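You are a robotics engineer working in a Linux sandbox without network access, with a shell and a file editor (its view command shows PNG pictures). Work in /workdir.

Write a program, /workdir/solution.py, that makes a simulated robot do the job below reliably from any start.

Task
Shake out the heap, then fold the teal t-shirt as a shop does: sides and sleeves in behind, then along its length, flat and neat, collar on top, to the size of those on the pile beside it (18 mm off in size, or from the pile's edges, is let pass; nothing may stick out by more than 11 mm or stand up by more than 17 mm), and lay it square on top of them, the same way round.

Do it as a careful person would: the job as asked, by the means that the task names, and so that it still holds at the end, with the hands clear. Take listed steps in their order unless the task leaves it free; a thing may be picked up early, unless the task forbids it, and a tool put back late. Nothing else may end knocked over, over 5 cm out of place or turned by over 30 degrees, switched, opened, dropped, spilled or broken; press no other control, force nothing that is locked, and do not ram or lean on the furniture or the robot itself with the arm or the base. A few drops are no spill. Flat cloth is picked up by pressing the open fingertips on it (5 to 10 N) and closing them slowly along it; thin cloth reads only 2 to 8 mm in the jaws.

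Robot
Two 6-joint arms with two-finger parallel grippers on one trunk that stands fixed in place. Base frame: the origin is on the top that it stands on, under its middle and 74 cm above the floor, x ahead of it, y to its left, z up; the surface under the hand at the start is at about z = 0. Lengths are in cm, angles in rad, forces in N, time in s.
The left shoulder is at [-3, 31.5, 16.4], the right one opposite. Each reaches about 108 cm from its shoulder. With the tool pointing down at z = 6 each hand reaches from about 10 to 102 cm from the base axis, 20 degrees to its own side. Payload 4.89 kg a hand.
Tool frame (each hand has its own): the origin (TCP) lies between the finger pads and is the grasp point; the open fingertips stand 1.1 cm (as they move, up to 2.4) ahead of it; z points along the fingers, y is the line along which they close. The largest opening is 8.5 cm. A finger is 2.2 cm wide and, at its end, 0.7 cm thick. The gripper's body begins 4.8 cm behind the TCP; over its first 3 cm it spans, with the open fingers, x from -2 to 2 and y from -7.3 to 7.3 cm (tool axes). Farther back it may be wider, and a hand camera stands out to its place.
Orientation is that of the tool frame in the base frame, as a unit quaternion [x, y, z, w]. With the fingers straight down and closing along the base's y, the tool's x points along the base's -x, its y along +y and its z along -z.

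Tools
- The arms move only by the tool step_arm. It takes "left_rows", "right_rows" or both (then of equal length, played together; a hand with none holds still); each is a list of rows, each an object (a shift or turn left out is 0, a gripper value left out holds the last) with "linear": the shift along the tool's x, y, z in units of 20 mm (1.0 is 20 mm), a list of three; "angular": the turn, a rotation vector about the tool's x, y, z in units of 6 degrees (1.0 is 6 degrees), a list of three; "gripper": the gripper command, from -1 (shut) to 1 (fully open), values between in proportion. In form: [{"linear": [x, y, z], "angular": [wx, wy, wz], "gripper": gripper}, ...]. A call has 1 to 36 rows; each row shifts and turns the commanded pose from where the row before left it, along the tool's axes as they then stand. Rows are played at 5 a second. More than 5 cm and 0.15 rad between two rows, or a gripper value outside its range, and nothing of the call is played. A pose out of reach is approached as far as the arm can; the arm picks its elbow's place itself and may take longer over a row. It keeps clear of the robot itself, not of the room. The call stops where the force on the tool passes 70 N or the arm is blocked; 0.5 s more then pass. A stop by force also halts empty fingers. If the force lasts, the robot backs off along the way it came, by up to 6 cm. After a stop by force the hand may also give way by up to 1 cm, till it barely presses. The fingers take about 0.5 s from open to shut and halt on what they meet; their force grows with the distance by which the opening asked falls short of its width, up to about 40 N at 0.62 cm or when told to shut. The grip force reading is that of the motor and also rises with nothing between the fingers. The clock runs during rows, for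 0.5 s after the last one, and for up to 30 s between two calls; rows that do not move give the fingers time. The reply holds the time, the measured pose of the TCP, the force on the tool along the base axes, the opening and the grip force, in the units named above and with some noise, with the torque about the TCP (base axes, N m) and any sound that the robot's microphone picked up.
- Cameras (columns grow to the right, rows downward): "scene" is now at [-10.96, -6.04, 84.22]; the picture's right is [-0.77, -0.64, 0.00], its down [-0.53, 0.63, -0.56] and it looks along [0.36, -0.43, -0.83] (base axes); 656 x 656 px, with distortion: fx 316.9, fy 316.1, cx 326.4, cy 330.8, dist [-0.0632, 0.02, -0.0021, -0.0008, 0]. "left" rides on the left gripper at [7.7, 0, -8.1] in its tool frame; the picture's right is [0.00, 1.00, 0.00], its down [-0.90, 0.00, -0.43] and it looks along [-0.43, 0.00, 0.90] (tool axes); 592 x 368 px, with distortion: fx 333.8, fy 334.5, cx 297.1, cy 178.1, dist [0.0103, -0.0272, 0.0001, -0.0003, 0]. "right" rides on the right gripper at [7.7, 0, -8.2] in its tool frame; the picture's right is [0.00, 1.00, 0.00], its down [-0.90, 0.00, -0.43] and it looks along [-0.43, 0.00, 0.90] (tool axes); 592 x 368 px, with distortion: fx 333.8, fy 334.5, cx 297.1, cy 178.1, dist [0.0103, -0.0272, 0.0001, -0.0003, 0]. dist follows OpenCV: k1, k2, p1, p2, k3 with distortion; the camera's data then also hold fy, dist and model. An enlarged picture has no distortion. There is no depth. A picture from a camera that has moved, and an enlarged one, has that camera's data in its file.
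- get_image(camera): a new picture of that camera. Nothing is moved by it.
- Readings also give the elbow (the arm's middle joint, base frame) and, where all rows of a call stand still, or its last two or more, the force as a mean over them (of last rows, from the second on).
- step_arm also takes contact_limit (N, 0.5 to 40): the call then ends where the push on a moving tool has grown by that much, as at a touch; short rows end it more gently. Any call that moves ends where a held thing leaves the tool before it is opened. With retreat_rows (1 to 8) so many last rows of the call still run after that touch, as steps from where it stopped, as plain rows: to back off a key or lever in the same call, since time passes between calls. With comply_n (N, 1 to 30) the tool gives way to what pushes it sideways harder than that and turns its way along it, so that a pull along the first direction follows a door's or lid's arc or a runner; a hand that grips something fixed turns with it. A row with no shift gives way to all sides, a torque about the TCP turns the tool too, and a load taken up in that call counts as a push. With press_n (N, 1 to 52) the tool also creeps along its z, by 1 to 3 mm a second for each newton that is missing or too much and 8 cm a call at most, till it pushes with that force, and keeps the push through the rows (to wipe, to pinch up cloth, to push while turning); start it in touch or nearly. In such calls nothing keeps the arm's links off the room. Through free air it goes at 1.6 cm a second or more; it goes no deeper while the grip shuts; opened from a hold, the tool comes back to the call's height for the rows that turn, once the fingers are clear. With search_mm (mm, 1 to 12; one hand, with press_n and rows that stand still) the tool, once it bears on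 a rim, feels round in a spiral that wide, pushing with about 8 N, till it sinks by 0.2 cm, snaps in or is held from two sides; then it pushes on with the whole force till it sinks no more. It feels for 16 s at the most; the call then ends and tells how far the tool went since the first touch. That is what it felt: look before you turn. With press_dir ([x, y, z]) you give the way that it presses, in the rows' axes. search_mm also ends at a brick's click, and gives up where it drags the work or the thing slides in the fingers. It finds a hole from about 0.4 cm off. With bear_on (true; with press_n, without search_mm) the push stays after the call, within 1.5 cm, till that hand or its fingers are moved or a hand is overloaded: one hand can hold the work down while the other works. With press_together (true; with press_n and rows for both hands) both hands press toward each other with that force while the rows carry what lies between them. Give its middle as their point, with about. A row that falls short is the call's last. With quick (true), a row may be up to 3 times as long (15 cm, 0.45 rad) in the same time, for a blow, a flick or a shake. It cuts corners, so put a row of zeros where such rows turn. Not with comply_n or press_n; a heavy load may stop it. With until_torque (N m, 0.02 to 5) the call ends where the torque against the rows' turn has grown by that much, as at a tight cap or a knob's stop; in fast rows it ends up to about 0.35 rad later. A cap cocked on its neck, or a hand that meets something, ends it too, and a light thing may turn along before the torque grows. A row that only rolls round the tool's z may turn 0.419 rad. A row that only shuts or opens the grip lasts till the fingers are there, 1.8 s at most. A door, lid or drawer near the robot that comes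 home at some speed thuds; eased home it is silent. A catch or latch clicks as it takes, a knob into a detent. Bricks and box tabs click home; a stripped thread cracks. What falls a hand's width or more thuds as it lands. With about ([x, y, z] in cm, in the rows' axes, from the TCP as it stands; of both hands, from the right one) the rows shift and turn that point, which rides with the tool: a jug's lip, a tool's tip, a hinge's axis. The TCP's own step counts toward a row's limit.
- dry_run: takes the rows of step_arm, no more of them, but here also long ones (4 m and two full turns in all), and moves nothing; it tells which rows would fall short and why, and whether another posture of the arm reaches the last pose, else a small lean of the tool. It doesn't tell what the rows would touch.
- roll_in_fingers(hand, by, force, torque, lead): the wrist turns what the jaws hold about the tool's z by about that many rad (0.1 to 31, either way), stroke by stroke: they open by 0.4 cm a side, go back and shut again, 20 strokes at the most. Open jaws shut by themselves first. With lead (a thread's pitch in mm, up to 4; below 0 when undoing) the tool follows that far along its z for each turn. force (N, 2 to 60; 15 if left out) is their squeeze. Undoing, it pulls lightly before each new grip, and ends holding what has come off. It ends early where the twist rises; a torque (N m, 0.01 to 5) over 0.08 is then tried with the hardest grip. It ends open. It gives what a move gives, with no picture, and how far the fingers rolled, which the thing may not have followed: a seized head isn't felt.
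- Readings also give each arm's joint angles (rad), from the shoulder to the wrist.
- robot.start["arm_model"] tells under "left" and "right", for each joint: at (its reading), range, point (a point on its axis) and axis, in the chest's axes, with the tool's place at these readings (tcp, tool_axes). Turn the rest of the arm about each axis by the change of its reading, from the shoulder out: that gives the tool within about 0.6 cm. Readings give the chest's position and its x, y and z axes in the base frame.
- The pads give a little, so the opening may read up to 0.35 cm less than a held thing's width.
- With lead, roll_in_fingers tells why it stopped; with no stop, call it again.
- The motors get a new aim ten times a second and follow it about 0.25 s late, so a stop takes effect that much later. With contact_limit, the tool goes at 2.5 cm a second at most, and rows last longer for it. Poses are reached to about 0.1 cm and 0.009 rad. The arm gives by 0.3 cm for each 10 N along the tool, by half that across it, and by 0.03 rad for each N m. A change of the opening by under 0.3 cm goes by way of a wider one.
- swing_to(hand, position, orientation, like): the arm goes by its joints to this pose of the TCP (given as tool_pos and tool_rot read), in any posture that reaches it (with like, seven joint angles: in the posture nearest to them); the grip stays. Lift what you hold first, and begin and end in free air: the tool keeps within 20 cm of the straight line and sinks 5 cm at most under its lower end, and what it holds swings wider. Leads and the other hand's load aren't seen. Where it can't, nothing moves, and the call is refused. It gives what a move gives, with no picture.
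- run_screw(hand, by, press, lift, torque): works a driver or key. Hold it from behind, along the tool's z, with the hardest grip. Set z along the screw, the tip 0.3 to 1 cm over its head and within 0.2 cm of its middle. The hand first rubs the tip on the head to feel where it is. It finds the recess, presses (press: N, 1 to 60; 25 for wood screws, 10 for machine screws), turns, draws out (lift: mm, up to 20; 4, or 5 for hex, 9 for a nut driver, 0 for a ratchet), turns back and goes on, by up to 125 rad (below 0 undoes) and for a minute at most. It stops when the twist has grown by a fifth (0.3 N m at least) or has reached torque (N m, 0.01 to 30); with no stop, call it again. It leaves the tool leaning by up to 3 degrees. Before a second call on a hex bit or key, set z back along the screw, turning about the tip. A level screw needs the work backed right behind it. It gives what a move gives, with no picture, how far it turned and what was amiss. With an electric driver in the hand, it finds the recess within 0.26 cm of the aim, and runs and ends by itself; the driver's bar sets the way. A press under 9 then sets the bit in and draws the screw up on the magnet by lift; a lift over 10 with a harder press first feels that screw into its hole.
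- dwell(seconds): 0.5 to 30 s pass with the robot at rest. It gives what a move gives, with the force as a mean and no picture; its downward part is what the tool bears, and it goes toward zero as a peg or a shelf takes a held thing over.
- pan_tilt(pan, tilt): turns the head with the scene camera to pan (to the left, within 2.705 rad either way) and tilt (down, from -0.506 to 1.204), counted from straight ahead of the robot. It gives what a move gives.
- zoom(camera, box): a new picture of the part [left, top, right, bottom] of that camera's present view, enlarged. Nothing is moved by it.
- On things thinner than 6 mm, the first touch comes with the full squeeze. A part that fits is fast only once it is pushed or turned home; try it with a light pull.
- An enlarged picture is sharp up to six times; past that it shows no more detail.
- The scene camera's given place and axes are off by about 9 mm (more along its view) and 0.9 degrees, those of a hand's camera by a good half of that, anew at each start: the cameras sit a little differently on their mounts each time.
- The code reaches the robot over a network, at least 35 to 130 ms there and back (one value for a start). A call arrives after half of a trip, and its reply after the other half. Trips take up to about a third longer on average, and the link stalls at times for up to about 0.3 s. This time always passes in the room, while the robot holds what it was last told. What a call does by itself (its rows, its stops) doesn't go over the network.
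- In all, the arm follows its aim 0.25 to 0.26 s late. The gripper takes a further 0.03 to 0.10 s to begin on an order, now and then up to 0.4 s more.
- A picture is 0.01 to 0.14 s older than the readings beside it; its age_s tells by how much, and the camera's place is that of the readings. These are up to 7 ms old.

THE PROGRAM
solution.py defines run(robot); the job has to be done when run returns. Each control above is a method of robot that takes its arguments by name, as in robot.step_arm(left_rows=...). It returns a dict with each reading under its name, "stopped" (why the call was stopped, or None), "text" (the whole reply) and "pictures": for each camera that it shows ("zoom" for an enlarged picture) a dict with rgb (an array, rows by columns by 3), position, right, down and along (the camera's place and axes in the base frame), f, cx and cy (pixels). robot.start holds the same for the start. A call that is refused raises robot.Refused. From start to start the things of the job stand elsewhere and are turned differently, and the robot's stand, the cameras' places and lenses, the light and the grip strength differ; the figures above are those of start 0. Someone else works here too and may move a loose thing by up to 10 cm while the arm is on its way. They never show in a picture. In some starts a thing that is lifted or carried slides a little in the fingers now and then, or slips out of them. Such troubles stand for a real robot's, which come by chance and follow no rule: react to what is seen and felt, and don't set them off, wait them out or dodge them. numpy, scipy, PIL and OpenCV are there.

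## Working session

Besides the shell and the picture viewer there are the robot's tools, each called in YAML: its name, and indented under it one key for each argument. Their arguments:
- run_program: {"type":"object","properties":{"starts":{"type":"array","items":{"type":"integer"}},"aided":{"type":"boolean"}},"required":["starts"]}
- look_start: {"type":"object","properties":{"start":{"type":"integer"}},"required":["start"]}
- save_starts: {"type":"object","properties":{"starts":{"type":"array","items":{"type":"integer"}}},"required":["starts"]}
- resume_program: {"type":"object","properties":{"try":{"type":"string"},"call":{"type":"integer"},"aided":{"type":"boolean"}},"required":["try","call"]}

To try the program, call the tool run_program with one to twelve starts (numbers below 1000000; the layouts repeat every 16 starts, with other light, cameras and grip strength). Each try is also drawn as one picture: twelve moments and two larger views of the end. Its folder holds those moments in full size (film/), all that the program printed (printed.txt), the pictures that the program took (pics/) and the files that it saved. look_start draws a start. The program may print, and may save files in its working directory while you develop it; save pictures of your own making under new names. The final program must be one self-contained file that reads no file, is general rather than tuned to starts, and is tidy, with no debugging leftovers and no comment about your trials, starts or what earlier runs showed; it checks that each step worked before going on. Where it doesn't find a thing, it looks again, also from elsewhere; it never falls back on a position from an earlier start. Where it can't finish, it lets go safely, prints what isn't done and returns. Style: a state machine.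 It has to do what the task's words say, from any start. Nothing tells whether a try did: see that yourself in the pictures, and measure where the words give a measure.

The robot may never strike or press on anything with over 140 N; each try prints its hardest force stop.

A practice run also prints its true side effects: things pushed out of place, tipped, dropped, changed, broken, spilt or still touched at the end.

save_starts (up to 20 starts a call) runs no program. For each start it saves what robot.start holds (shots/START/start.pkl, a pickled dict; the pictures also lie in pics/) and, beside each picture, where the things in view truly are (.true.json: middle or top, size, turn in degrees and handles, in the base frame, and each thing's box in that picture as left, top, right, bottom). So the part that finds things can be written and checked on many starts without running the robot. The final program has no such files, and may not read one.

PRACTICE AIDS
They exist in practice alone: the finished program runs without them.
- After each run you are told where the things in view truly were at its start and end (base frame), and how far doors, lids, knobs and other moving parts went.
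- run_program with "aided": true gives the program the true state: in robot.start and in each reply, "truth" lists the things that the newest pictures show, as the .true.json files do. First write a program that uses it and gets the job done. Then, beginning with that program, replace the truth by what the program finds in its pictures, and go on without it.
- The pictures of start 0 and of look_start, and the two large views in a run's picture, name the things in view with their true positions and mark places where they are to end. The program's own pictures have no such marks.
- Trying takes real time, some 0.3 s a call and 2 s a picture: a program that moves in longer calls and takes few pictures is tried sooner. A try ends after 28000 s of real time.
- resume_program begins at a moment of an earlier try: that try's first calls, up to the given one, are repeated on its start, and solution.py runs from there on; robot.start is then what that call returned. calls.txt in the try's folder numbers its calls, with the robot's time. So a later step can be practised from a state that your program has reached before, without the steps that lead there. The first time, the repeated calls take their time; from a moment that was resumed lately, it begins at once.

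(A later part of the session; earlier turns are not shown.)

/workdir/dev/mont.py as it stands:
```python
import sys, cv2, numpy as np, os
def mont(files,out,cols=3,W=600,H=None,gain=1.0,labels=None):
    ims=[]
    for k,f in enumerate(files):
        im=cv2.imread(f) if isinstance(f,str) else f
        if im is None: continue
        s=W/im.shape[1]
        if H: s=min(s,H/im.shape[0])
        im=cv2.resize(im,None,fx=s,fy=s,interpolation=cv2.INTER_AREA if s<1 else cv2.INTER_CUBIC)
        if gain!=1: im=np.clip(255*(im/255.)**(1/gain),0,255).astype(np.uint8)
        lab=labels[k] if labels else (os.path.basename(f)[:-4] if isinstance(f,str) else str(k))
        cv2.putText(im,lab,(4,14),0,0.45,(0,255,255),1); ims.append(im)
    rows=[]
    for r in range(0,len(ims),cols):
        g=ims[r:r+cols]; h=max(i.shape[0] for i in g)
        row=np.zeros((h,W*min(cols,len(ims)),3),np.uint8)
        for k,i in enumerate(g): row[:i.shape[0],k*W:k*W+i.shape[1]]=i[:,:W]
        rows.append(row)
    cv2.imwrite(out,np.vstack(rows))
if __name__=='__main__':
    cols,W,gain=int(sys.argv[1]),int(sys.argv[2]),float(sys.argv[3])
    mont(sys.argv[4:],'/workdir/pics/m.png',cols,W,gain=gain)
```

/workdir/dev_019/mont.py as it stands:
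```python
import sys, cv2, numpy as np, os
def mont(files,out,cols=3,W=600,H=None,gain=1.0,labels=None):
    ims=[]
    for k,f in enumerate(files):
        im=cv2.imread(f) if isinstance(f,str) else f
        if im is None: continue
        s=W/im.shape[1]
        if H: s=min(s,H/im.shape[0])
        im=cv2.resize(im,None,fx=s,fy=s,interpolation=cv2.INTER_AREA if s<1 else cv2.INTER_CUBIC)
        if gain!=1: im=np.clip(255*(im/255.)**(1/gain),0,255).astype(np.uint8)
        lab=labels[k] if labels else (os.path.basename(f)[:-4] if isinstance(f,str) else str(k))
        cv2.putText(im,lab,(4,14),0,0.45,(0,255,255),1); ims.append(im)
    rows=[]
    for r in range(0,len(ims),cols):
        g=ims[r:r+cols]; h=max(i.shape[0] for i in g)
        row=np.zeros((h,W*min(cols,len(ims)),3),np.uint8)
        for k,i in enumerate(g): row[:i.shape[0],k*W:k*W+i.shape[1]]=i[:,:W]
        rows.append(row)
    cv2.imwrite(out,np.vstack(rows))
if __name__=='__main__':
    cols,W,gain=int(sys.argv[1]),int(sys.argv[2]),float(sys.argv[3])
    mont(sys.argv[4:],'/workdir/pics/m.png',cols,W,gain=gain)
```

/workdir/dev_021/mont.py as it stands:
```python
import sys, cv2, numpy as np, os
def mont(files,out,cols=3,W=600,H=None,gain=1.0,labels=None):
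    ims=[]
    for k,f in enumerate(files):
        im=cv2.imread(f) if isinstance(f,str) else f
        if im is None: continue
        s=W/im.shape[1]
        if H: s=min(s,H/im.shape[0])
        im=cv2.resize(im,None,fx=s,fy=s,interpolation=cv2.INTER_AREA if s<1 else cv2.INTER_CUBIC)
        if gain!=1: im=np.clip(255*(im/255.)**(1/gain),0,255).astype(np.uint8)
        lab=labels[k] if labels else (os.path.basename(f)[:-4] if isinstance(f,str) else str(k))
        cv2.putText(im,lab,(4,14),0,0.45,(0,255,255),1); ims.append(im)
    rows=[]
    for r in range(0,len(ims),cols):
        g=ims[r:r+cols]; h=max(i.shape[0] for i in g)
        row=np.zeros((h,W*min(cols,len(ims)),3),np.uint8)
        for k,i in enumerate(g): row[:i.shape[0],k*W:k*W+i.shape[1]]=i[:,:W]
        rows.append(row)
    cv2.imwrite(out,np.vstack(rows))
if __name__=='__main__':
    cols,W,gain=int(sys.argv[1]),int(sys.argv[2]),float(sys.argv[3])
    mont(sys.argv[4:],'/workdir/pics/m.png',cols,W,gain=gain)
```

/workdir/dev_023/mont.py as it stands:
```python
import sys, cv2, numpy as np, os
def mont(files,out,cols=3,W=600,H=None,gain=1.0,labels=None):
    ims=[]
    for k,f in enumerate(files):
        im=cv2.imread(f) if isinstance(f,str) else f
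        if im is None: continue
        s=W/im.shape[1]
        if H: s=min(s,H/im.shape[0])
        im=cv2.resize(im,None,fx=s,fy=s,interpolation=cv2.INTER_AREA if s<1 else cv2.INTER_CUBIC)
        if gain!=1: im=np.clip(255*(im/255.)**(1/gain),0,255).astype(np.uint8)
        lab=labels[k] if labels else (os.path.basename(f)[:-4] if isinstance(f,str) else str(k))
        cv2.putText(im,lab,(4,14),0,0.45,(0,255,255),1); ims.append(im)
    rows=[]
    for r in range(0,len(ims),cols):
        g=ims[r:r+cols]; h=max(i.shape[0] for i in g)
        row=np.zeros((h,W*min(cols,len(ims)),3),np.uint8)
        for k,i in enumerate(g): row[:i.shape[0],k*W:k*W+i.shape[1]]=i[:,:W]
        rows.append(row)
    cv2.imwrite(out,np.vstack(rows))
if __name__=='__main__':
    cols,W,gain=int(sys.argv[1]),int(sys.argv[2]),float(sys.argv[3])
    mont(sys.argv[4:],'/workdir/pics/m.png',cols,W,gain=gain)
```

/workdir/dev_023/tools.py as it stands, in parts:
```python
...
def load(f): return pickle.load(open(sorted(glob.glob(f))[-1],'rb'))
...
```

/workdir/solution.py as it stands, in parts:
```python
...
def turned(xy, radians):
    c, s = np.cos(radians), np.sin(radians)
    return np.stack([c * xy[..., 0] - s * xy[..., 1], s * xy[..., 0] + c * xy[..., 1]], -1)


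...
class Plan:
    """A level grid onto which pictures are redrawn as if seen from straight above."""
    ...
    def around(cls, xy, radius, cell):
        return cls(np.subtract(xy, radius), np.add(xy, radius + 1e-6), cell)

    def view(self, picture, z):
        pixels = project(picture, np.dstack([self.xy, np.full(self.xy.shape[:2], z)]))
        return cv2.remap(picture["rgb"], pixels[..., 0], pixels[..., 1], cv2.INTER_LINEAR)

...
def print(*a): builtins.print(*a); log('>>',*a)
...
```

run_program:
  starts: [48,49,50,51,52,53,54,55,56,57,58,59]
  aided: true

```text
start 48: the program ran to its end; ended at 348 s after 224 calls; force stops 0; side effects: none; picture: runs/023_start48/film.png
truly, at the start (base frame, cm): teal t-shirt middle [39.0, -39.5, 3.5]; folded orange t-shirt middle [20.7, -65.1, 3.1], turned -93.0 degrees; folded grey t-shirt middle [21.6, -66.2, 1.0], turned -95.0 degrees
truly, at the end (base frame, cm): teal t-shirt middle [50.1, 1.9, 1.0]
0 s: survey
  table ends at x 73.2 and y -92.8
  pile: 21.1 x 23.9 at (21.4, -65.5) heading -2, bulge 0.3
8 s: pick_up
18 s: shake_out
25 s: take_far_corner
32 s: shake_out
39 s: take_far_corner
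44 s: spread
60 s: inspect
  misfit flat 2.84, folded once 1.26
66 s: shake_out
74 s: take_far_corner
79 s: spread
95 s: inspect
  misfit flat 2.69, folded once 0.18
101 s: spread
118 s: inspect
  misfit flat 0.94, folded once 0.35
124 s: spread
142 s: inspect
  misfit flat 1.74, folded once 0.62
149 s: spread
169 s: inspect
  misfit flat 0.97, folded once 0.44
178 s: spread
196 s: change_hands
201 s: spread
218 s: inspect
  misfit flat 0.43, folded once 0.25
  setback: the left hand holds nothing
225 s: recover
230 s: inspect
  misfit flat 0.54, folded once 0.29
230 s: fold_first_side
  first fold 0.8 from its line, slope 0.003, bulge 0.3
247 s: fold_second_side
  strip: 20.7 x 47.0 at (37.8, -0.0) heading 179, bulge 0.1
262 s: fold_length
  setback: the right hand holds nothing
271 s: recover
275 s: inspect
  misfit flat 3.09, folded once 0.70
283 s: shake_out
291 s: take_far_corner
296 s: spread
311 s: inspect
  misfit flat 3.41, folded once 1.58
318 s: shake_out
325 s: take_far_corner
330 s: spread
344 s: inspect
344 s: give_up
Not done: the shirt is not folded and on the pile.

start 49: the program ran to its end; ended at 350 s after 226 calls; force stops 0; side effects: none; picture: runs/023_start49/film.png
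truly, at the start (base frame, cm): teal t-shirt middle [31.0, -33.6, 3.5]; folded orange t-shirt middle [19.2, -62.9, 3.1], turned -81.0 degrees
truly, at the end (base frame, cm): teal t-shirt middle [33.4, -0.6, 0.7]
0 s: survey
  table ends at x 67.5 and y -84.0
  pile: 21.6 x 24.1 at (18.5, -63.2) heading 8, bulge 0.3
9 s: pick_up
19 s: shake_out
26 s: take_far_corner
34 s: shake_out
41 s: take_far_corner
46 s: spread
60 s: inspect
  misfit flat 2.75, folded once 0.23
67 s: spread
84 s: inspect
  misfit flat 0.92, folded once 0.31
91 s: spread
107 s: inspect
  misfit flat 0.76, folded once 0.27
114 s: spread
132 s: inspect
  misfit flat 0.46, folded once 0.18
138 s: spread
156 s: inspect
  misfit flat 0.49, folded once 0.18
156 s: fold_first_side
  first fold 0.2 from its line, slope -0.024, bulge 0.2
172 s: fold_second_side
  strip: 20.0 x 48.2 at (37.0, 0.0) heading -179, bulge 0.2
187 s: fold_length
  folded shirt: 20.1 x 24.6 at (23.8, 0.0) heading -180, bulge 0.3
  setback: the folded shirt is not neat
205 s: recover
208 s: inspect
208 s: pick_up
220 s: shake_out
228 s: take_far_corner
235 s: shake_out
242 s: take_far_corner
247 s: spread
264 s: inspect
  misfit flat 3.11, folded once 0.16
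271 s: spread
288 s: inspect
  misfit flat 2.08, folded once 0.30
  setback: the left hand holds nothing
295 s: recover
300 s: inspect
  misfit flat 2.08, folded once 0.36
306 s: spread
324 s: inspect
  misfit flat 0.92, folded once 0.22
331 s: spread
347 s: inspect
347 s: give_up
Not done: the shirt is not folded and on the pile.

start 50: the program ran to its end; ended at 404 s after 272 calls; force stops 1, the hardest at 70 N; side effects: tee pile was pushed out of place; tee pile was pushed out of place; picture: runs/023_start50/film.png
truly, at the start (base frame, cm): teal t-shirt middle [36.0, -33.5, 3.5]
truly, at the end (base frame, cm): teal t-shirt middle [23.0, -66.0, 2.9]
bulge 0.3
8 s: pick_up
19 s: shake_out
26 s: take_far_corner
34 s: shake_out
42 s: take_far_corner
46 s: spread
61 s: inspect
  misfit flat 2.76, folded once 1.02
67 s: shake_out
75 s: take_far_corner
79 s: spread
94 s: inspect
  misfit flat 3.03, folded once 0.17
101 s: spread
118 s: inspect
  misfit flat 1.77, folded once 0.72
125 s: shake_out
133 s: take_far_corner
138 s: spread
152 s: inspect
  misfit flat 1.71, folded once 0.15
160 s: spread
177 s: change_hands
183 s: spread
201 s: inspect
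  misfit flat 0.49, folded once 0.29
201 s: fold_first_side
  first fold 0.9 from its line, slope -0.021, bulge 0.3
218 s: fold_second_side
  strip: 20.7 x 47.6 at (34.9, -0.8) heading 179, bulge 0.3
233 s: fold_length
  folded shirt: 21.0 x 24.1 at (23.8, -0.4) heading 178, bulge 0.2
249 s: fetch_pile
  pile: 21.4 x 24.0 at (17.4, -66.9) heading 15, bulge 0.3
  pile: 21.1 x 23.9 at (38.6, -24.5) heading -1, bulge 0.3
270 s: stack
  folded shirt: 21.0 x 24.1 at (23.8, -0.4) heading 178, bulge 0.2
289 s: check_stack
  on the pile: 20.7 x 36.6 at (33.4, -20.6) heading -17, bulge 2.0
  13.8 from the pile's edges
  failed check: the shirt does not lie square on the pile
  pile: 28.4 x 34.3 at (32.4, -59.1) heading -16, bulge 1.8
  setback: stopped in row 6 (right hand): the force on the tool passed its limit at 70 N (the readings are from after the stop); the commanded pose is now the measured one
316 s: recover
  setback: stopped in row 5 (right hand): the held thing left the tool; the commanded pose is now the measured one
319 s: recover
322 s: return_pile
  pile: 41.9 x 15.6 at (39.7, -49.1) heading -6, bulge 0.6
  pile: 12.9 x 28.4 at (40.3, -59.3) heading 46, bulge 1.7
  pile: 14.2 x 24.8 at (27.9, -67.7) heading 40, bulge 2.1
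348 s: finish
  setback: the pile is not back in its place
348 s: recover
353 s: return_pile
  pile: 14.0 x 24.7 at (28.0, -67.6) heading 41, bulge 2.4
  pile: 14.5 x 23.0 at (25.1, -67.8) heading 42, bulge 2.8
365 s: finish
  setback: the pile is not back in its place
365 s: recover
371 s: return_pile
  pile: 14.6 x 23.1 at (25.2, -67.7) heading 41, bulge 2.7
  pile: 16.0 x 23.1 at (23.8, -67.6) heading 33, bulge 2.5
383 s: finish
  setback: the pile is not back in its place
383 s: recover
388 s: return_pile
  pile: 15.9 x 23.1 at (23.8, -67.6) heading 33, bulge 2.4
  pile: 15.7 x 24.9 at (22.7, -67.5) heading 27, bulge 2.5
400 s: finish
  setback: the pile is not back in its place
400 s: give_up
Not done: the pile is not back in its place.

start 51: the program ran to its end; ended at 215 s after 139 calls; force stops 0; side effects: none; picture: runs/023_start51/film.png
truly, at the start (base frame, cm): teal t-shirt middle [33.9, -27.8, 3.5]; folded orange t-shirt middle [23.4, -63.7, 3.1], turned -96.0 degrees; folded grey t-shirt middle [24.3, -65.1, 1.0], turned -98.0 degrees
truly, at the end (base frame, cm): teal t-shirt middle [23.4, -64.7, 5.3]; folded orange t-shirt middle [25.0, -64.0, 3.1], turned -92.0 degrees; folded grey t-shirt middle [25.8, -64.7, 1.0], turned -94.0 degrees
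0 s: survey
  table ends at x 72.6 and y -81.5
  pile: 21.8 x 24.4 at (23.5, -64.3) heading -4, bulge 0.6
8 s: pick_up
20 s: shake_out
28 s: take_far_corner
36 s: shake_out
43 s: take_far_corner
48 s: spread
64 s: inspect
  misfit flat 3.20, folded once 0.13
71 s: spread
91 s: inspect
  misfit flat 0.62, folded once 0.24
91 s: fold_first_side
  first fold -1.1 from its line, slope -0.017, bulge 0.4
108 s: fold_second_side
  strip: 20.9 x 47.3 at (42.4, -0.5) heading 173, bulge 0.3
124 s: fold_length
  folded shirt: 21.4 x 24.0 at (30.2, 1.4) heading 174, bulge 0.4
140 s: fetch_pile
  pile: 21.8 x 24.5 at (23.4, -64.4) heading -4, bulge 0.5
  pile: 21.4 x 24.3 at (38.0, -24.2) heading -4, bulge 0.5
160 s: stack
  folded shirt: 21.4 x 24.0 at (30.2, 1.4) heading 174, bulge 0.4
179 s: check_stack
  on the pile: 22.5 x 25.9 at (37.1, -24.3) heading -1, bulge 0.5
  2.3 from the pile's edges
  pile: 22.5 x 25.7 at (37.9, -64.5) heading -1, bulge 0.5
  pile: 22.5 x 25.7 at (24.3, -64.9) heading 0, bulge 0.5
212 s: finish
Done: the folded shirt lies on the pile, and the pile is in its place.

start 52: the program ran to its end; ended at 239 s after 157 calls; force stops 0; side effects: none; picture: runs/023_start52/film.png
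truly, at the start (base frame, cm): teal t-shirt middle [32.7, -47.1, 3.5]
truly, at the end (base frame, cm): teal t-shirt middle [6.7, -76.0, 5.1]; folded orange t-shirt middle [7.8, -75.0, 3.1], turned -93.0 degrees; folded grey t-shirt middle [8.5, -75.9, 1.0], turned -95.0 degrees
0 s: survey
  table ends at x 67.6 and y -93.5
  pile: 21.5 x 24.3 at (6.0, -75.1) heading -9, bulge 0.3
8 s: pick_up
21 s: shake_out
29 s: take_far_corner
35 s: shake_out
43 s: take_far_corner
48 s: spread
64 s: inspect
  misfit flat 2.57, folded once 0.08
71 s: spread
87 s: inspect
  misfit flat 2.00, folded once 0.07
94 s: spread
113 s: inspect
  misfit flat 0.05, folded once 0.04
113 s: fold_first_side
  first fold 0.2 from its line, slope 0.011, bulge 0.1
128 s: fold_second_side
  strip: 20.6 x 49.3 at (39.6, 2.2) heading -177, bulge 0.5
143 s: fold_length
  folded shirt: 20.9 x 24.4 at (27.0, 1.8) heading -178, bulge 0.7
160 s: fetch_pile
  pile: 21.5 x 24.3 at (6.1, -75.1) heading -10, bulge 0.3
  pile: 21.3 x 24.3 at (38.1, -23.3) heading -2, bulge 0.3
184 s: stack
  folded shirt: 21.0 x 24.4 at (27.1, 1.8) heading -178, bulge 0.6
202 s: check_stack
  on the pile: 23.1 x 25.8 at (37.7, -23.3) heading -1, bulge 0.6
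  1.3 from the pile's edges
  pile: 23.5 x 25.6 at (37.8, -74.7) heading -2, bulge 0.7
  pile: 23.5 x 25.6 at (6.6, -75.3) heading -2, bulge 0.8
237 s: finish
Done: the folded shirt lies on the pile, and the pile is in its place.

start 53: the program ran to its end; ended at 347 s after 217 calls; force stops 0; side effects: none; picture: runs/023_start53/film.png
truly, at the start (base frame, cm): teal t-shirt middle [32.1, -26.9, 3.5]
truly, at the end (base frame, cm): teal t-shirt middle [41.2, -3.2, 0.3]
0 s: survey
  table ends at x 68.4 and y -82.2
  pile: 22.1 x 24.6 at (19.9, -60.7) heading 5, bulge 0.6
8 s: pick_up
19 s: shake_out
27 s: take_far_corner
35 s: shake_out
43 s: take_far_corner
48 s: spread
63 s: inspect
  misfit flat 3.14, folded once 1.00
69 s: shake_out
77 s: take_far_corner
83 s: spread
100 s: inspect
  misfit flat 4.06, folded once 0.82
106 s: shake_out
114 s: take_far_corner
119 s: spread
134 s: inspect
  misfit flat 3.70, folded once 0.37
  setback: the right hand holds nothing
143 s: recover
147 s: inspect
  misfit flat 2.75, folded once 0.36
154 s: spread
171 s: inspect
  misfit flat 0.45, folded once 0.25
177 s: spread
196 s: change_hands
201 s: spread
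218 s: inspect
  misfit flat 1.20, folded once 0.35
225 s: spread
243 s: inspect
  misfit flat 1.27, folded once 0.50
250 s: spread
268 s: inspect
  misfit flat 1.12, folded once 0.47
275 s: spread
293 s: inspect
  misfit flat 2.27, folded once 0.57
300 s: spread
321 s: change_hands
327 s: spread
344 s: inspect
344 s: give_up
Not done: the shirt is not folded and on the pile.

start 54: the program ran to its end; ended at 229 s after 155 calls; force stops 0; side effects: none; picture: runs/023_start54/film.png
truly, at the start (base frame, cm): teal t-shirt middle [29.1, -25.7, 3.5]
truly, at the end (base frame, cm): teal t-shirt middle [14.0, -65.0, 5.2]; folded orange t-shirt middle [14.9, -64.3, 3.1], turned -88.0 degrees; folded grey t-shirt middle [15.8, -64.7, 1.0], turned -90.0 degrees
0 s: survey
  table ends at x 72.8 and y -80.5
  pile: 22.0 x 24.8 at (12.9, -64.5) heading 2, bulge 0.3
8 s: pick_up
19 s: shake_out
26 s: take_far_corner
34 s: shake_out
41 s: take_far_corner
46 s: spread
61 s: inspect
  misfit flat 1.33, folded once 0.10
68 s: spread
85 s: change_hands
91 s: spread
108 s: inspect
  misfit flat 0.45, folded once 0.20
108 s: fold_first_side
  first fold 0.3 from its line, slope 0.017, bulge 0.3
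125 s: fold_second_side
  strip: 21.1 x 48.6 at (37.5, 1.9) heading -178, bulge 0.3
139 s: fold_length
  folded shirt: 21.0 x 24.3 at (24.7, 1.5) heading -177, bulge 0.4
155 s: fetch_pile
  pile: 22.0 x 24.7 at (12.8, -64.6) heading 2, bulge 0.2
  pile: 21.8 x 24.9 at (37.1, -22.6) heading -1, bulge 0.3
176 s: stack
  folded shirt: 21.1 x 24.3 at (24.7, 1.5) heading -178, bulge 0.4
194 s: check_stack
  on the pile: 23.3 x 25.4 at (36.9, -22.6) heading -1, bulge 0.3
  0.8 from the pile's edges
  pile: 23.3 x 25.3 at (37.2, -64.3) heading -1, bulge 0.2
  pile: 23.3 x 25.4 at (14.7, -65.1) heading 3, bulge 0.2
228 s: finish
Done: the folded shirt lies on the pile, and the pile is in its place.

start 55: the program ran to its end; ended at 351 s after 219 calls; force stops 0; side effects: none; picture: runs/023_start55/film.png
truly, at the start (base frame, cm): teal t-shirt middle [38.6, -37.8, 3.5]; folded orange t-shirt middle [15.5, -68.5, 3.1], turned -74.0 degrees; folded grey t-shirt middle [16.8, -68.3, 1.0], turned -77.0 degrees
truly, at the end (base frame, cm): teal t-shirt middle [39.0, 2.9, 0.4]
0 s: survey
  table ends at x 72.9 and y -91.0
  pile: 21.1 x 23.6 at (15.8, -68.7) heading 16, bulge 0.4
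9 s: pick_up
19 s: shake_out
27 s: take_far_corner
34 s: shake_out
41 s: take_far_corner
46 s: spread
60 s: inspect
  misfit flat 3.47, folded once 0.67
68 s: shake_out
76 s: take_far_corner
83 s: shake_out
91 s: take_far_corner
96 s: spread
112 s: inspect
  misfit flat 2.97, folded once 0.37
118 s: shake_out
125 s: take_far_corner
129 s: spread
144 s: inspect
  misfit flat 3.21, folded once 0.35
150 s: shake_out
158 s: take_far_corner
164 s: spread
178 s: inspect
  misfit flat 3.07, folded once 0.08
185 s: spread
203 s: change_hands
209 s: spread
228 s: inspect
  misfit flat 0.88, folded once 0.37
235 s: spread
252 s: inspect
  misfit flat 1.92, folded once 0.67
258 s: spread
276 s: inspect
  misfit flat 1.14, folded once 0.60
282 s: spread
300 s: inspect
  misfit flat 1.70, folded once 0.40
308 s: spread
324 s: inspect
  misfit flat 1.93, folded once 0.50
330 s: spread
347 s: inspect
347 s: give_up
Not done: the shirt is not folded and on the pile.

start 56: the program ran to its end; ended at 258 s after 170 calls; force stops 0; side effects: none; picture: runs/023_start56/film.png
truly, at the start (base frame, cm): teal t-shirt middle [36.7, -42.7, 3.5]; folded orange t-shirt middle [12.2, -65.8, 3.1], turned -107.0 degrees
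truly, at the end (base frame, cm): teal t-shirt middle [10.7, -66.1, 5.2]; folded orange t-shirt middle [13.3, -65.5, 3.1], turned -94.0 degrees; folded grey t-shirt middle [13.9, -66.4, 1.0], turned -96.0 degrees
0 s: survey
  table ends at x 72.6 and y -90.5
  pile: 21.3 x 24.0 at (11.7, -65.3) heading -18, bulge 0.3
9 s: pick_up
22 s: shake_out
30 s: take_far_corner
37 s: shake_out
44 s: take_far_corner
49 s: spread
64 s: inspect
  misfit flat 3.09, folded once 0.52
70 s: spread
86 s: inspect
  misfit flat 2.69, folded once 0.28
94 s: spread
114 s: change_hands
119 s: spread
135 s: inspect
  misfit flat 0.33, folded once 0.16
135 s: fold_first_side
  first fold 0.1 from its line, slope 0.000, bulge 0.3
151 s: fold_second_side
  strip: 19.4 x 48.6 at (34.6, -1.3) heading -176, bulge 0.5
166 s: fold_length
  folded shirt: 20.0 x 25.6 at (21.0, -2.0) heading -178, bulge 0.1
182 s: fetch_pile
  pile: 21.3 x 24.1 at (11.7, -65.3) heading -18, bulge 0.3
  pile: 21.1 x 24.0 at (37.7, -26.5) heading -1, bulge 0.4
204 s: stack
  folded shirt: 19.9 x 25.6 at (21.0, -2.0) heading -178, bulge 0.1
223 s: check_stack
  on the pile: 21.7 x 25.2 at (36.3, -26.3) heading 0, bulge 1.0
  2.2 from the pile's edges
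  pile: 21.7 x 25.1 at (36.0, -64.3) heading -2, bulge 1.0
  pile: 21.7 x 25.2 at (11.3, -65.1) heading -3, bulge 1.0
256 s: finish
Done: the folded shirt lies on the pile, and the pile is in its place.

start 57: the program ran to its end; ended at 357 s after 239 calls; force stops 0; side effects: none; picture: runs/023_start57/film.png
truly, at the start (base frame, cm): teal t-shirt middle [33.8, -27.5, 3.5]; folded orange t-shirt middle [22.6, -64.8, 3.1], turned -85.0 degrees; folded grey t-shirt middle [24.0, -65.1, 1.0], turned -87.0 degrees
truly, at the end (base frame, cm): teal t-shirt middle [22.9, -65.7, 5.2]; folded orange t-shirt middle [24.6, -66.2, 3.1], turned -88.0 degrees; folded grey t-shirt middle [25.6, -66.4, 1.0], turned -90.0 degrees
0 s: survey
  table ends at x 73.5 and y -82.2
  pile: 21.1 x 23.9 at (23.1, -65.0) heading 5, bulge 0.4
9 s: pick_up
20 s: shake_out
28 s: take_far_corner
34 s: shake_out
42 s: take_far_corner
47 s: spread
62 s: inspect
  misfit flat 2.16, folded once 0.05
69 s: spread
86 s: inspect
  misfit flat 0.75, folded once 0.39
92 s: spread
109 s: inspect
  misfit flat 0.40, folded once 0.14
109 s: fold_first_side
  first fold -0.3 from its line, slope -0.045, bulge 0.3
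125 s: fold_second_side
  strip: 19.4 x 51.1 at (37.5, 1.8) heading 175, bulge 0.4
142 s: fold_length
  setback: stopped in row 7 (right hand): the arm was blocked (arm near the robot's body); the commanded pose is now the measured one
156 s: recover
160 s: inspect
160 s: pick_up
169 s: shake_out
178 s: take_far_corner
184 s: shake_out
191 s: take_far_corner
196 s: spread
211 s: inspect
  misfit flat 2.61, folded once 0.22
217 s: spread
234 s: inspect
  misfit flat 0.27, folded once 0.06
234 s: fold_first_side
  first fold -0.6 from its line, slope -0.020, bulge 0.2
251 s: fold_second_side
  strip: 19.7 x 50.2 at (39.0, -1.7) heading 179, bulge 0.5
266 s: fold_length
  folded shirt: 20.3 x 25.4 at (25.9, -1.4) heading 179, bulge 0.2
284 s: fetch_pile
  pile: 21.1 x 23.9 at (23.1, -65.1) heading 5, bulge 0.4
  pile: 21.1 x 24.0 at (37.0, -24.8) heading -1, bulge 0.3
303 s: stack
  folded shirt: 20.3 x 25.4 at (25.9, -1.4) heading 179, bulge 0.2
323 s: check_stack
  on the pile: 22.2 x 25.2 at (36.4, -23.8) heading 3, bulge 0.9
  2.4 from the pile's edges
  pile: 22.0 x 25.3 at (37.2, -63.7) heading 1, bulge 0.9
  pile: 22.1 x 25.2 at (24.5, -65.5) heading 6, bulge 0.9
355 s: finish
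Done: the folded shirt lies on the pile, and the pile is in its place.

start 58: the program ran to its end; ended at 254 s after 165 calls; force stops 1, the hardest at 73 N; side effects: tee pile was pushed out of place; picture: runs/023_start58/film.png
truly, at the start (base frame, cm): teal t-shirt middle [26.3, 2.7, 3.5]
truly, at the end (base frame, cm): teal t-shirt middle [30.1, 0.4, 0.8]
0 s: survey
  table ends at x 62.5 and y -51.5
  pile: 21.3 x 24.1 at (-1.6, -22.3) heading 4, bulge 0.4
8 s: clear_table
  pile: 21.2 x 24.3 at (4.7, -22.6) heading 3, bulge 0.3
20 s: pick_up
30 s: shake_out
42 s: clear_table
  pile: 21.2 x 24.3 at (4.5, -22.5) heading 3, bulge 0.3
  pile: 20.9 x 23.8 at (38.2, -38.9) heading -1, bulge 0.4
55 s: inspect
  misfit flat 3.07, folded once 1.69
62 s: shake_out
69 s: take_far_corner
74 s: spread
90 s: inspect
  misfit flat 2.61, folded once 0.54
96 s: shake_out
103 s: take_far_corner
108 s: spread
123 s: inspect
  misfit flat 3.25, folded once 0.30
129 s: spread
146 s: inspect
  misfit flat 1.72, folded once 0.29
154 s: spread
172 s: inspect
  misfit flat 0.50, folded once 0.29
179 s: spread
198 s: inspect
  misfit flat 2.04, folded once 0.14
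204 s: spread
222 s: inspect
  misfit flat 0.73, folded once 0.31
  setback: a hand did not get where it was sent
229 s: recover
  setback: a hand did not get where it was sent
230 s: recover
  setback: a hand did not get where it was sent
232 s: recover
  setback: a hand did not get where it was sent
233 s: recover
  setback: a hand did not get where it was sent
235 s: recover
  setback: a hand did not get where it was sent
236 s: give_up
  pile: 21.0 x 23.9 at (38.4, -39.1) heading -1, bulge 0.4
Not done: the shirt is not folded and on the pile.

start 59: the program ran to its end; ended at 346 s after 203 calls; force stops 0; side effects: planet tee is still touched; picture: runs/023_start59/film.png
truly, at the start (base frame, cm): teal t-shirt middle [26.0, -0.3, 3.5]
truly, at the end (base frame, cm): teal t-shirt middle [-1.1, -24.4, 5.1]; folded orange t-shirt middle [2.9, -20.4, 3.1], turned -85.0 degrees; folded grey t-shirt middle [4.1, -20.7, 1.0], turned -86.0 degrees
0 s: survey
  table ends at x 62.8 and y -50.2
  pile: 21.6 x 24.6 at (1.1, -21.1) heading 14, bulge 0.3
8 s: clear_table
  pile: 21.3 x 24.3 at (39.2, -37.0) heading -1, bulge 0.3
20 s: pick_up
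31 s: shake_out
39 s: take_far_corner
47 s: shake_out
55 s: take_far_corner
62 s: spread
79 s: inspect
  misfit flat 2.60, folded once 0.11
87 s: spread
105 s: inspect
  misfit flat 2.97, folded once 0.62
114 s: spread
132 s: inspect
  misfit flat 1.80, folded once 0.31
141 s: shake_out
151 s: take_far_corner
156 s: spread
173 s: inspect
  misfit flat 1.47, folded once 0.07
181 s: spread
204 s: change_hands
210 s: spread
228 s: inspect
  misfit flat 0.28, folded once 0.11
228 s: fold_first_side
  first fold 0.3 from its line, slope 0.022, bulge 0.4
245 s: fold_second_side
  strip: 20.4 x 50.0 at (35.6, 1.4) heading -179, bulge 0.4
262 s: fold_length
  folded shirt: 20.5 x 25.1 at (23.6, 1.5) heading -179, bulge 0.6
280 s: fetch_pile
  pile: 21.3 x 24.3 at (37.9, -38.5) heading -7, bulge 0.3
  pile: 20.4 x 24.2 at (36.6, -23.0) heading -2, bulge 0.3
297 s: stack
  folded shirt: 20.5 x 24.9 at (23.5, 1.5) heading -180, bulge 0.6
320 s: check_stack
  on the pile: 19.8 x 30.7 at (35.1, -24.6) heading 11, bulge 0.5
  6.5 from the pile's edges
  failed check: the shirt does not lie square on the pile
  pile: 20.3 x 29.1 at (1.8, -22.6) heading 17, bulge 0.5
344 s: finish
Done: the folded shirt lies on the pile, and the pile is in its place.
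```

```bash
cd /workdir; for s in 50 51 52 54 56 57 59; do echo $s $(grep -h variant runs/023_start$s/log.txt); grep -h 'pinch<stack' runs/023_start$s/log.txt | tail -1 | cut -c1-150; grep -h '  T ' runs/023_start$s/log.txt | grep 'piece\|measure' | tail -4 | cut -c1-170; done; ls runs/023_start52 | tail -22
```

```text
50 >> variant A
#185 pinch<stack_open t 278.7 r2214 | 17.7 6.3 1.0 F 2.2 -0.3 2.8 o0.39 g35 | 17.1 -8.6 0.8 F 1.0 -1.0 2.4 o0.4 g34
  T piece folded grey  [39.5,-25.5,1.0] [21.5,24.4,2.1] -95.0 0 [-0.2,2.2]
  T measure teal t-shirt [29.8,-17.6,3.0] [[25.0,1.6,0.7],[9.7,-13.6,0.6],[49.2,-34.7,4.8],[49.9,-14.7,4.3]] 8.9
  T measure folded orang [38.6,-24.5,3.1] [21.5,24.4,2.1] -93.0 0 [2.1,4.1]
  T measure folded grey  [39.5,-25.5,1.0] [21.5,24.4,2.1] -95.0 0 [-0.2,2.2]
51 >> variant H
#111 pinch<stack t 166.3 r1291 | 39.5 10.9 0.8 F 1.7 -1.7 8.7 o0.75 g16 | 37.2 -5.8 0.8 F 1.1 1.8 8.5 o0.78 g25
  T piece folded grey  [38.9,-25.1,1.0] [21.5,24.4,2.1] -97.0 0 [-0.2,2.2]
  T measure teal t-shirt [36.5,-24.1,5.3] [[27.0,-12.8,6.0],[24.5,-33.5,5.9],[47.2,-35.1,4.0],[46.4,-12.3,4.7]] 7.4
  T measure folded orang [38.0,-23.8,3.1] [21.5,24.4,2.1] -94.0 0 [2.1,4.1]
  T measure folded grey  [38.9,-25.1,1.0] [21.5,24.4,2.1] -97.0 0 [-0.2,2.2]
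52 >> variant H
#129 pinch<stack t 189.5 r1527 | 34.5 8.6 0.8 F 1.3 -0.4 7.8 o0.41 g44 | 34.5 -8.4 0.8 F 2.3 0.5 8.0 o0.57 g45
  T piece folded grey  [39.0,-24.1,1.0] [21.5,24.4,2.1] -95.0 0 [-0.2,2.2]
  T measure teal t-shirt [37.0,-23.6,5.1] [[26.6,-12.5,5.4],[25.1,-32.2,5.6],[47.7,-35.3,5.5],[49.4,-11.2,4.8]] 7.1
  T measure folded orang [38.1,-23.0,3.1] [21.5,24.4,2.1] -93.0 0 [2.1,4.1]
  T measure folded grey  [39.0,-24.1,1.0] [21.5,24.4,2.1] -95.0 0 [-0.2,2.2]
54 >> variant H
#127 pinch<stack t 181.6 r1422 | 33.2 9.2 0.8 F 2.2 -0.8 7.4 o0.63 g25 | 33.9 -7.3 0.8 F 2.5 1.9 8.6 o0.64 g25
  T piece folded grey  [38.1,-23.4,1.0] [21.5,24.4,2.1] -95.0 0 [-0.2,2.2]
  T measure teal t-shirt [36.1,-22.6,5.2] [[25.7,-11.1,5.9],[25.0,-32.7,6.1],[46.7,-34.7,4.3],[47.9,-11.3,3.9]] 7.0
  T measure folded orang [37.1,-22.3,3.1] [21.5,24.4,2.1] -92.0 0 [2.1,4.1]
  T measure folded grey  [38.1,-23.4,1.0] [21.5,24.4,2.1] -95.0 0 [-0.2,2.2]
56 >> variant H
#142 pinch<stack t 209.1 r1724 | 31.4 6.1 0.8 F 3.2 -0.2 7.3 o0.6 g37 | 31.7 -8.8 0.8 F 0.2 1.4 6.5 o0.73 g37
  T piece folded grey  [38.8,-27.2,1.0] [21.5,24.4,2.1] -94.0 0 [-0.2,2.2]
  T measure teal t-shirt [35.3,-26.6,5.2] [[25.5,-16.4,5.5],[23.7,-35.7,5.0],[47.4,-38.3,3.8],[48.0,-14.1,4.2]] 7.7
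  T measure folded orang [37.8,-26.2,3.1] [21.5,24.4,2.1] -91.0 0 [2.1,4.1]
  T measure folded grey  [38.8,-27.2,1.0] [21.5,24.4,2.1] -94.0 0 [-0.2,2.2]
57 >> variant H
#211 pinch<stack t 310.5 r2383 | 34.0 5.6 1.0 F 1.9 -1.1 3.1 o0.76 g20 | 35.2 -8.0 0.9 F 0.9 0.3 2.1 o0.6 g32
  T piece folded grey  [37.9,-25.6,1.0] [21.5,24.4,2.1] -94.0 0 [-0.2,2.2]
  T measure teal t-shirt [35.3,-24.1,5.2] [[45.4,-12.4,4.5],[23.6,-15.5,4.4],[25.4,-34.5,6.2],[47.5,-35.6,3.8]] 7.2
  T measure folded orang [37.0,-24.7,3.1] [21.5,24.4,2.1] -91.0 0 [2.1,4.1]
  T measure folded grey  [37.9,-25.6,1.0] [21.5,24.4,2.1] -94.0 0 [-0.2,2.2]
59 >> variant A
#182 pinch<stack_open t 307.5 r2350 | 14.2 7.4 0.8 F 0.2 0.6 2.1 o0.49 g26 | 13.7 -5.6 0.8 F -0.3 0.3 2.4 o0.49 g25
  T piece folded grey  [37.9,-23.0,1.0] [21.5,24.4,2.1] -93.0 0 [-0.2,2.2]
  T measure teal t-shirt [32.1,-26.0,5.1] [[49.0,-13.5,4.9],[19.8,-22.8,3.2],[24.4,-35.9,1.4],[48.4,-32.3,5.1]] 8.2
  T measure folded orang [36.6,-22.6,3.1] [21.5,24.4,2.1] -92.0 0 [2.1,4.1]
  T measure folded grey  [37.9,-23.0,1.0] [21.5,24.4,2.1] -93.0 0 [-0.2,2.2]
044_stack_pinch_s.pkl
045_stack_stack_s.jpg
045_stack_stack_s.pkl
046_profile_l.jpg
046_profile_l.pkl
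047_above_r.jpg
047_above_r.pkl
048_above_r.jpg
048_above_r.pkl
049_above_r.jpg
049_above_r.pkl
050_above_r.jpg
050_above_r.pkl
051_end_r.jpg
051_end_r.pkl
calls.txt
film
film.png
log.txt
pics
printed.txt
solution.py
```

```bash
cd /workdir; f=""; for s in 51 52 54 56 57; do d=runs/023_start$s; f="$f $(ls $d/*stack_stack_s.jpg) $(ls $d/*profile_l.jpg) $(ls $d/*above_r.jpg | tail -4 | head -1)"; done; python3 dev/mont.py 3 560 1.3 $f
```

```text
(no output)
```

View /workdir/pics/m.png

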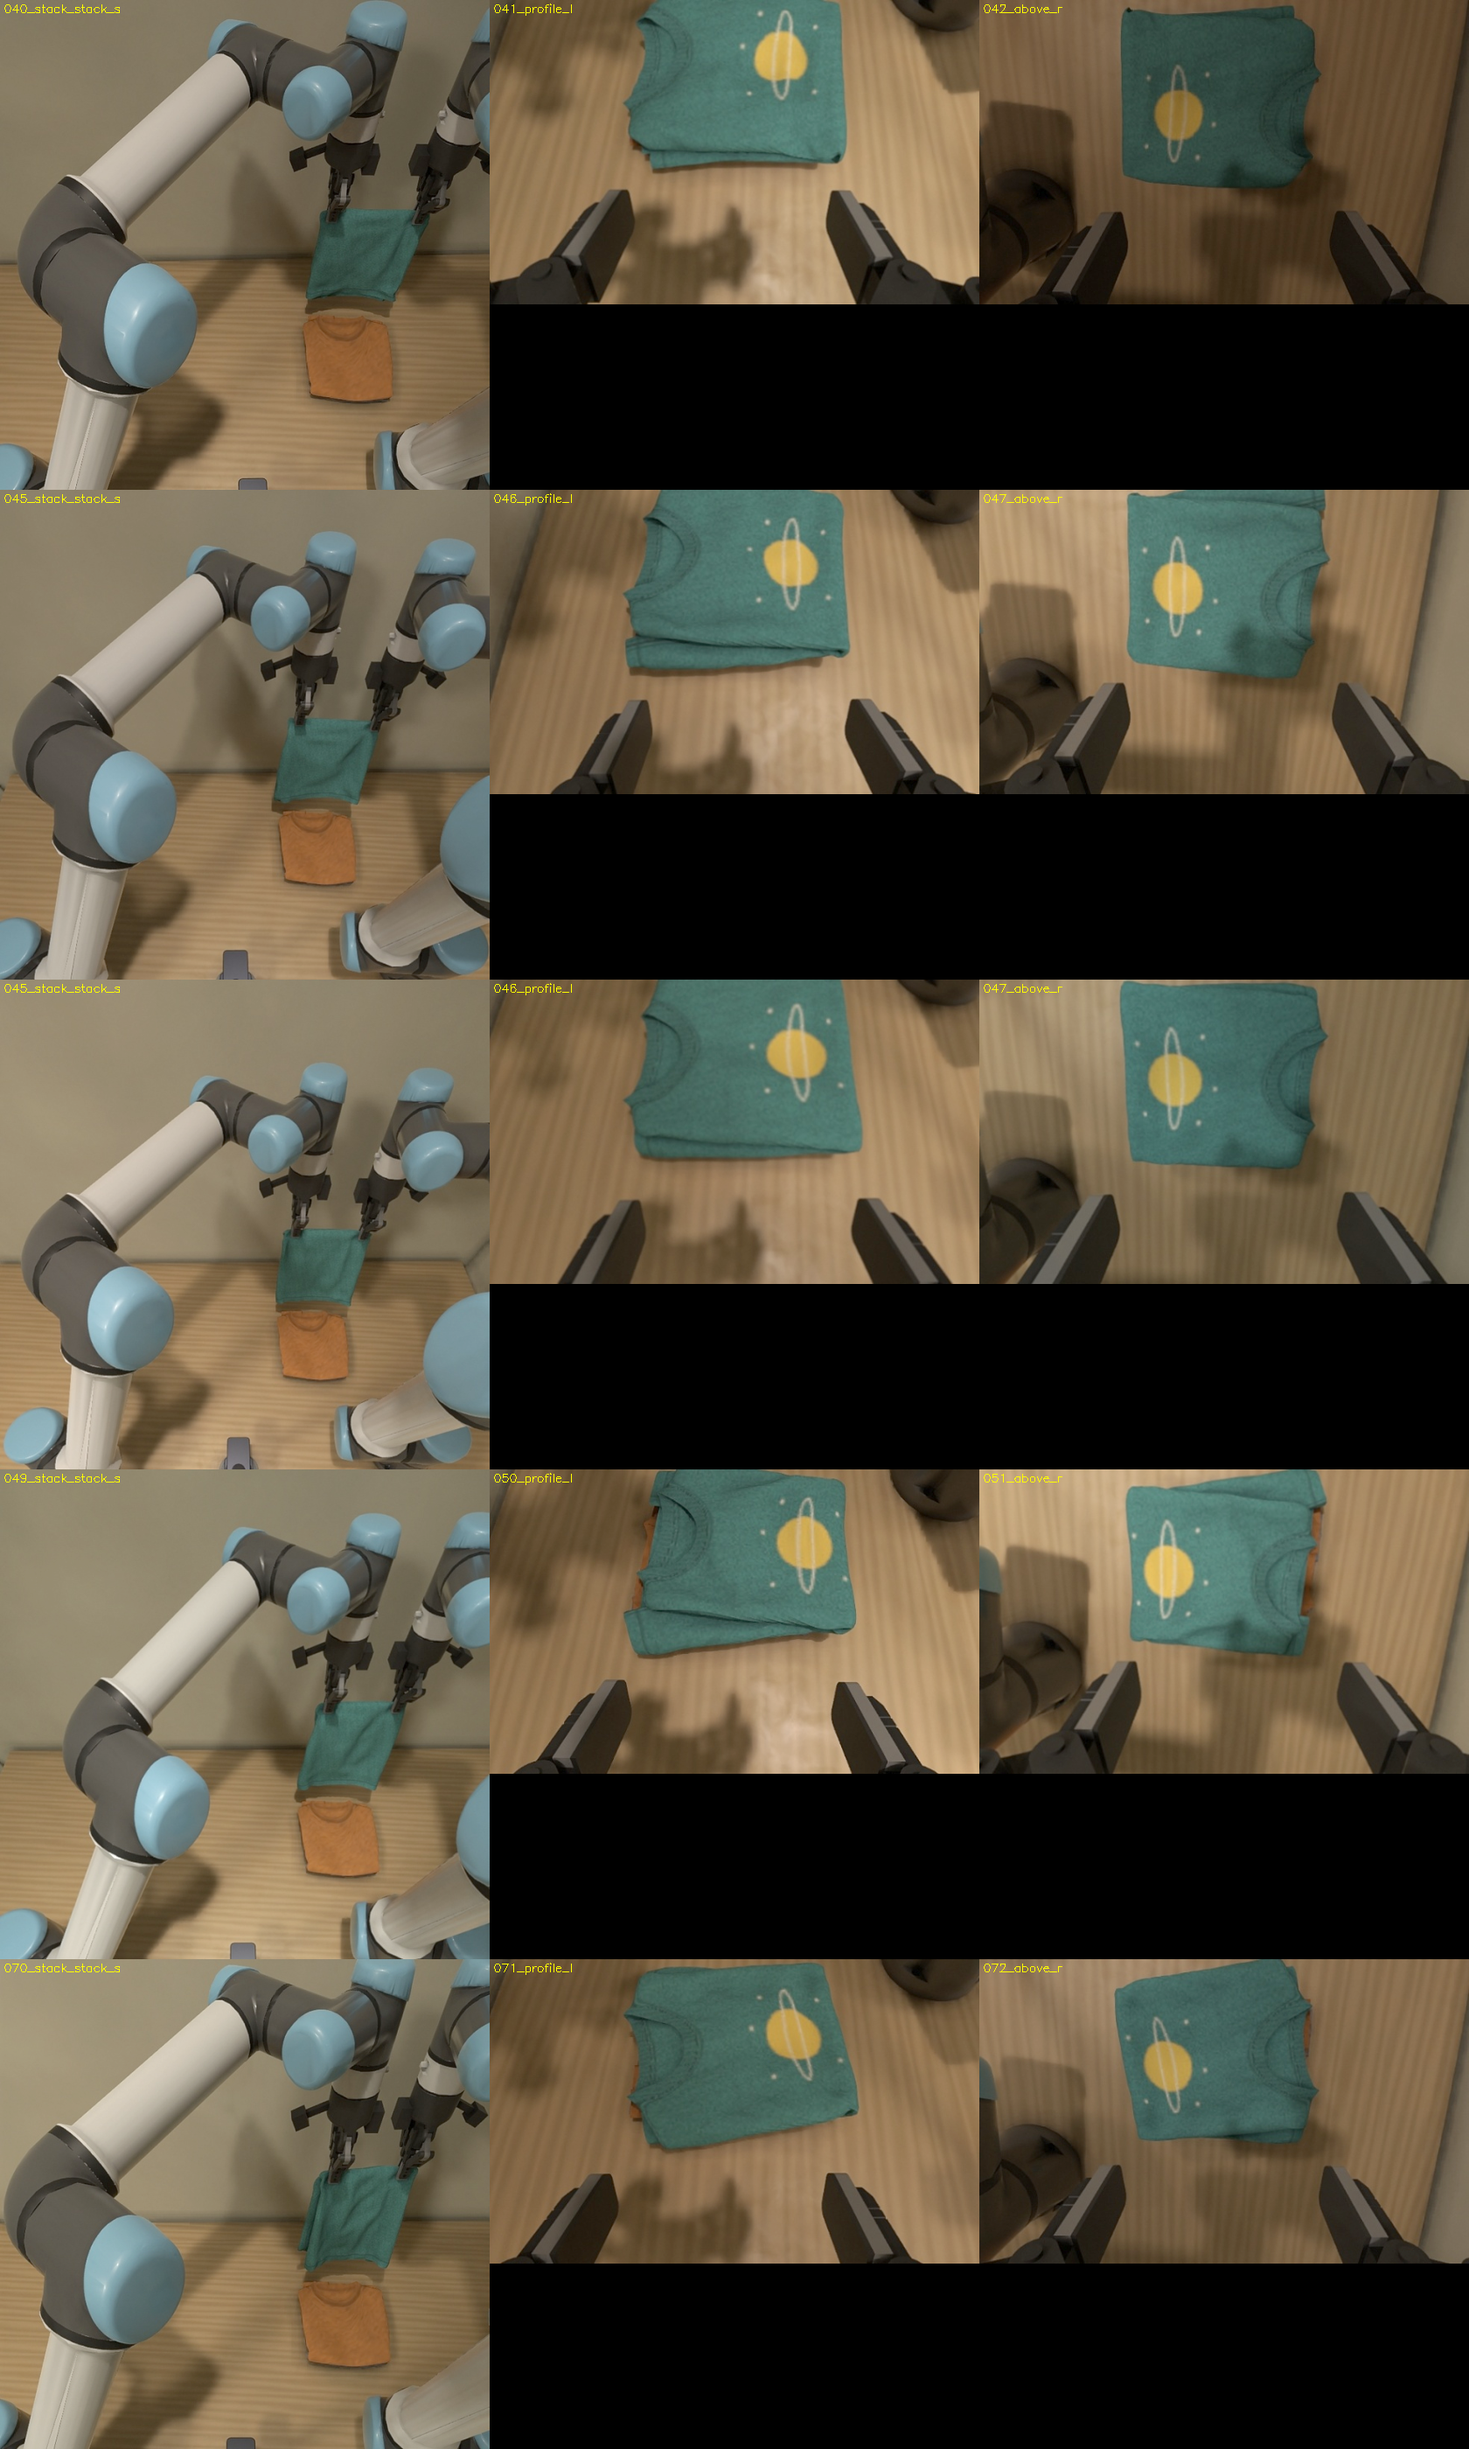

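```bash
cd /workdir; cat > dev/t8.py <<'E'
# plan views of the stack with the pile's true outline: t8.py out RUN starts...
import sys,glob,pickle,os; sys.path.insert(0,'/workdir'); sys.path.insert(0,'/workdir/dev'); os.chdir('/tmp')
from solution import *
from mont import mont
ims=[];lab=[]
for s in sys.argv[3:]:
    d='/workdir/runs/%s_start%s/'%(sys.argv[2],s)
    for pf in sorted(glob.glob(d+'*profile_l.pkl')):
      n=int(os.path.basename(pf)[:3]); row=[]
      for k in (1,2):
        p=pickle.load(open(glob.glob(d+'%03d_*.pkl'%(n+k))[0],'rb')); T=[t for t in p['truth'] if 'orange' in t['name']][0]
        v=list(T.values()); c=np.array(T['middle'][:2]); a=np.radians([x for kk,x in T.items() if 'turn' in kk][0]+90)
        plan=Plan.around((0,0),16,0.08); plan.xy=turned(plan.xy,a)+c
        im=np.ascontiguousarray(plan.view(p,5.2)[::-1,::-1,::-1]); im=np.clip(im*(120/np.median(im[150:250,150:250,1])),0,255).astype(np.uint8)
        px=lambda x,y:(int((16-y)/.08),int((16-x)/.08))
        cv2.rectangle(im,px(12.2,10.75),px(-12.2,-10.75),(0,0,255),1); cv2.rectangle(im,px(14,12.55),px(-14,-12.55),(255,0,0),1)
        row.append(im)
      for r,im in enumerate(row): ims.append(im); lab.append('%s %d'%(s,r))
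mont(ims,'/workdir/pics/%s.png'%sys.argv[1],4,400,labels=lab)
E
python3 dev/t8.py st 023 51 52 54 56 57; python3 - <<'E'
import pickle,glob
p=pickle.load(open('/workdir/runs/023_start52/047_above_r.pkl','rb')); print(p['truth'])
E
```

```text
[{'name': 'teal t-shirt', 'centre': [37.0, -23.6, 5.1], 'corners': [[26.6, -12.5, 5.4], [25.1, -32.2, 5.6], [47.7, -35.3, 5.5], [49.4, -11.2, 4.8]], 'top_z': 7.1}, {'name': 'folded orange t-shirt', 'centre': [38.1, -23.0, 3.1], 'size': [21.5, 24.4, 2.1], 'yaw': -93.0, 'tilt': 0, 'foot_top_z': [2.1, 4.1]}, {'name': 'folded grey t-shirt', 'centre': [39.0, -24.1, 1.0], 'size': [21.5, 24.4, 2.1], 'yaw': -95.0, 'tilt': 0, 'foot_top_z': [-0.2, 2.2]}]Traceback (most recent call last):
  File "/workdir/dev/t8.py", line 12, in <module>
    v=list(T.values()); c=np.array(T['middle'][:2]); a=np.radians([x for kk,x in T.items() if 'turn' in kk][0]+90)
                                   ~^^^^^^^^^^
KeyError: 'middle'
```

View /workdir/pics/st.png

```text
The path /workdir/pics/st.png does not exist. Please provide a valid path.
```

```bash
cd /workdir; sed -i "s/v=list(T.values()); c=np.array(T\['middle'\]\[:2\]); a=.*/c=np.array(T['centre'][:2]); a=np.radians(T['yaw']+90)/" dev/t8.py; python3 dev/t8.py st 023 51 52 54 56 57
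```

```text
(no output)
```

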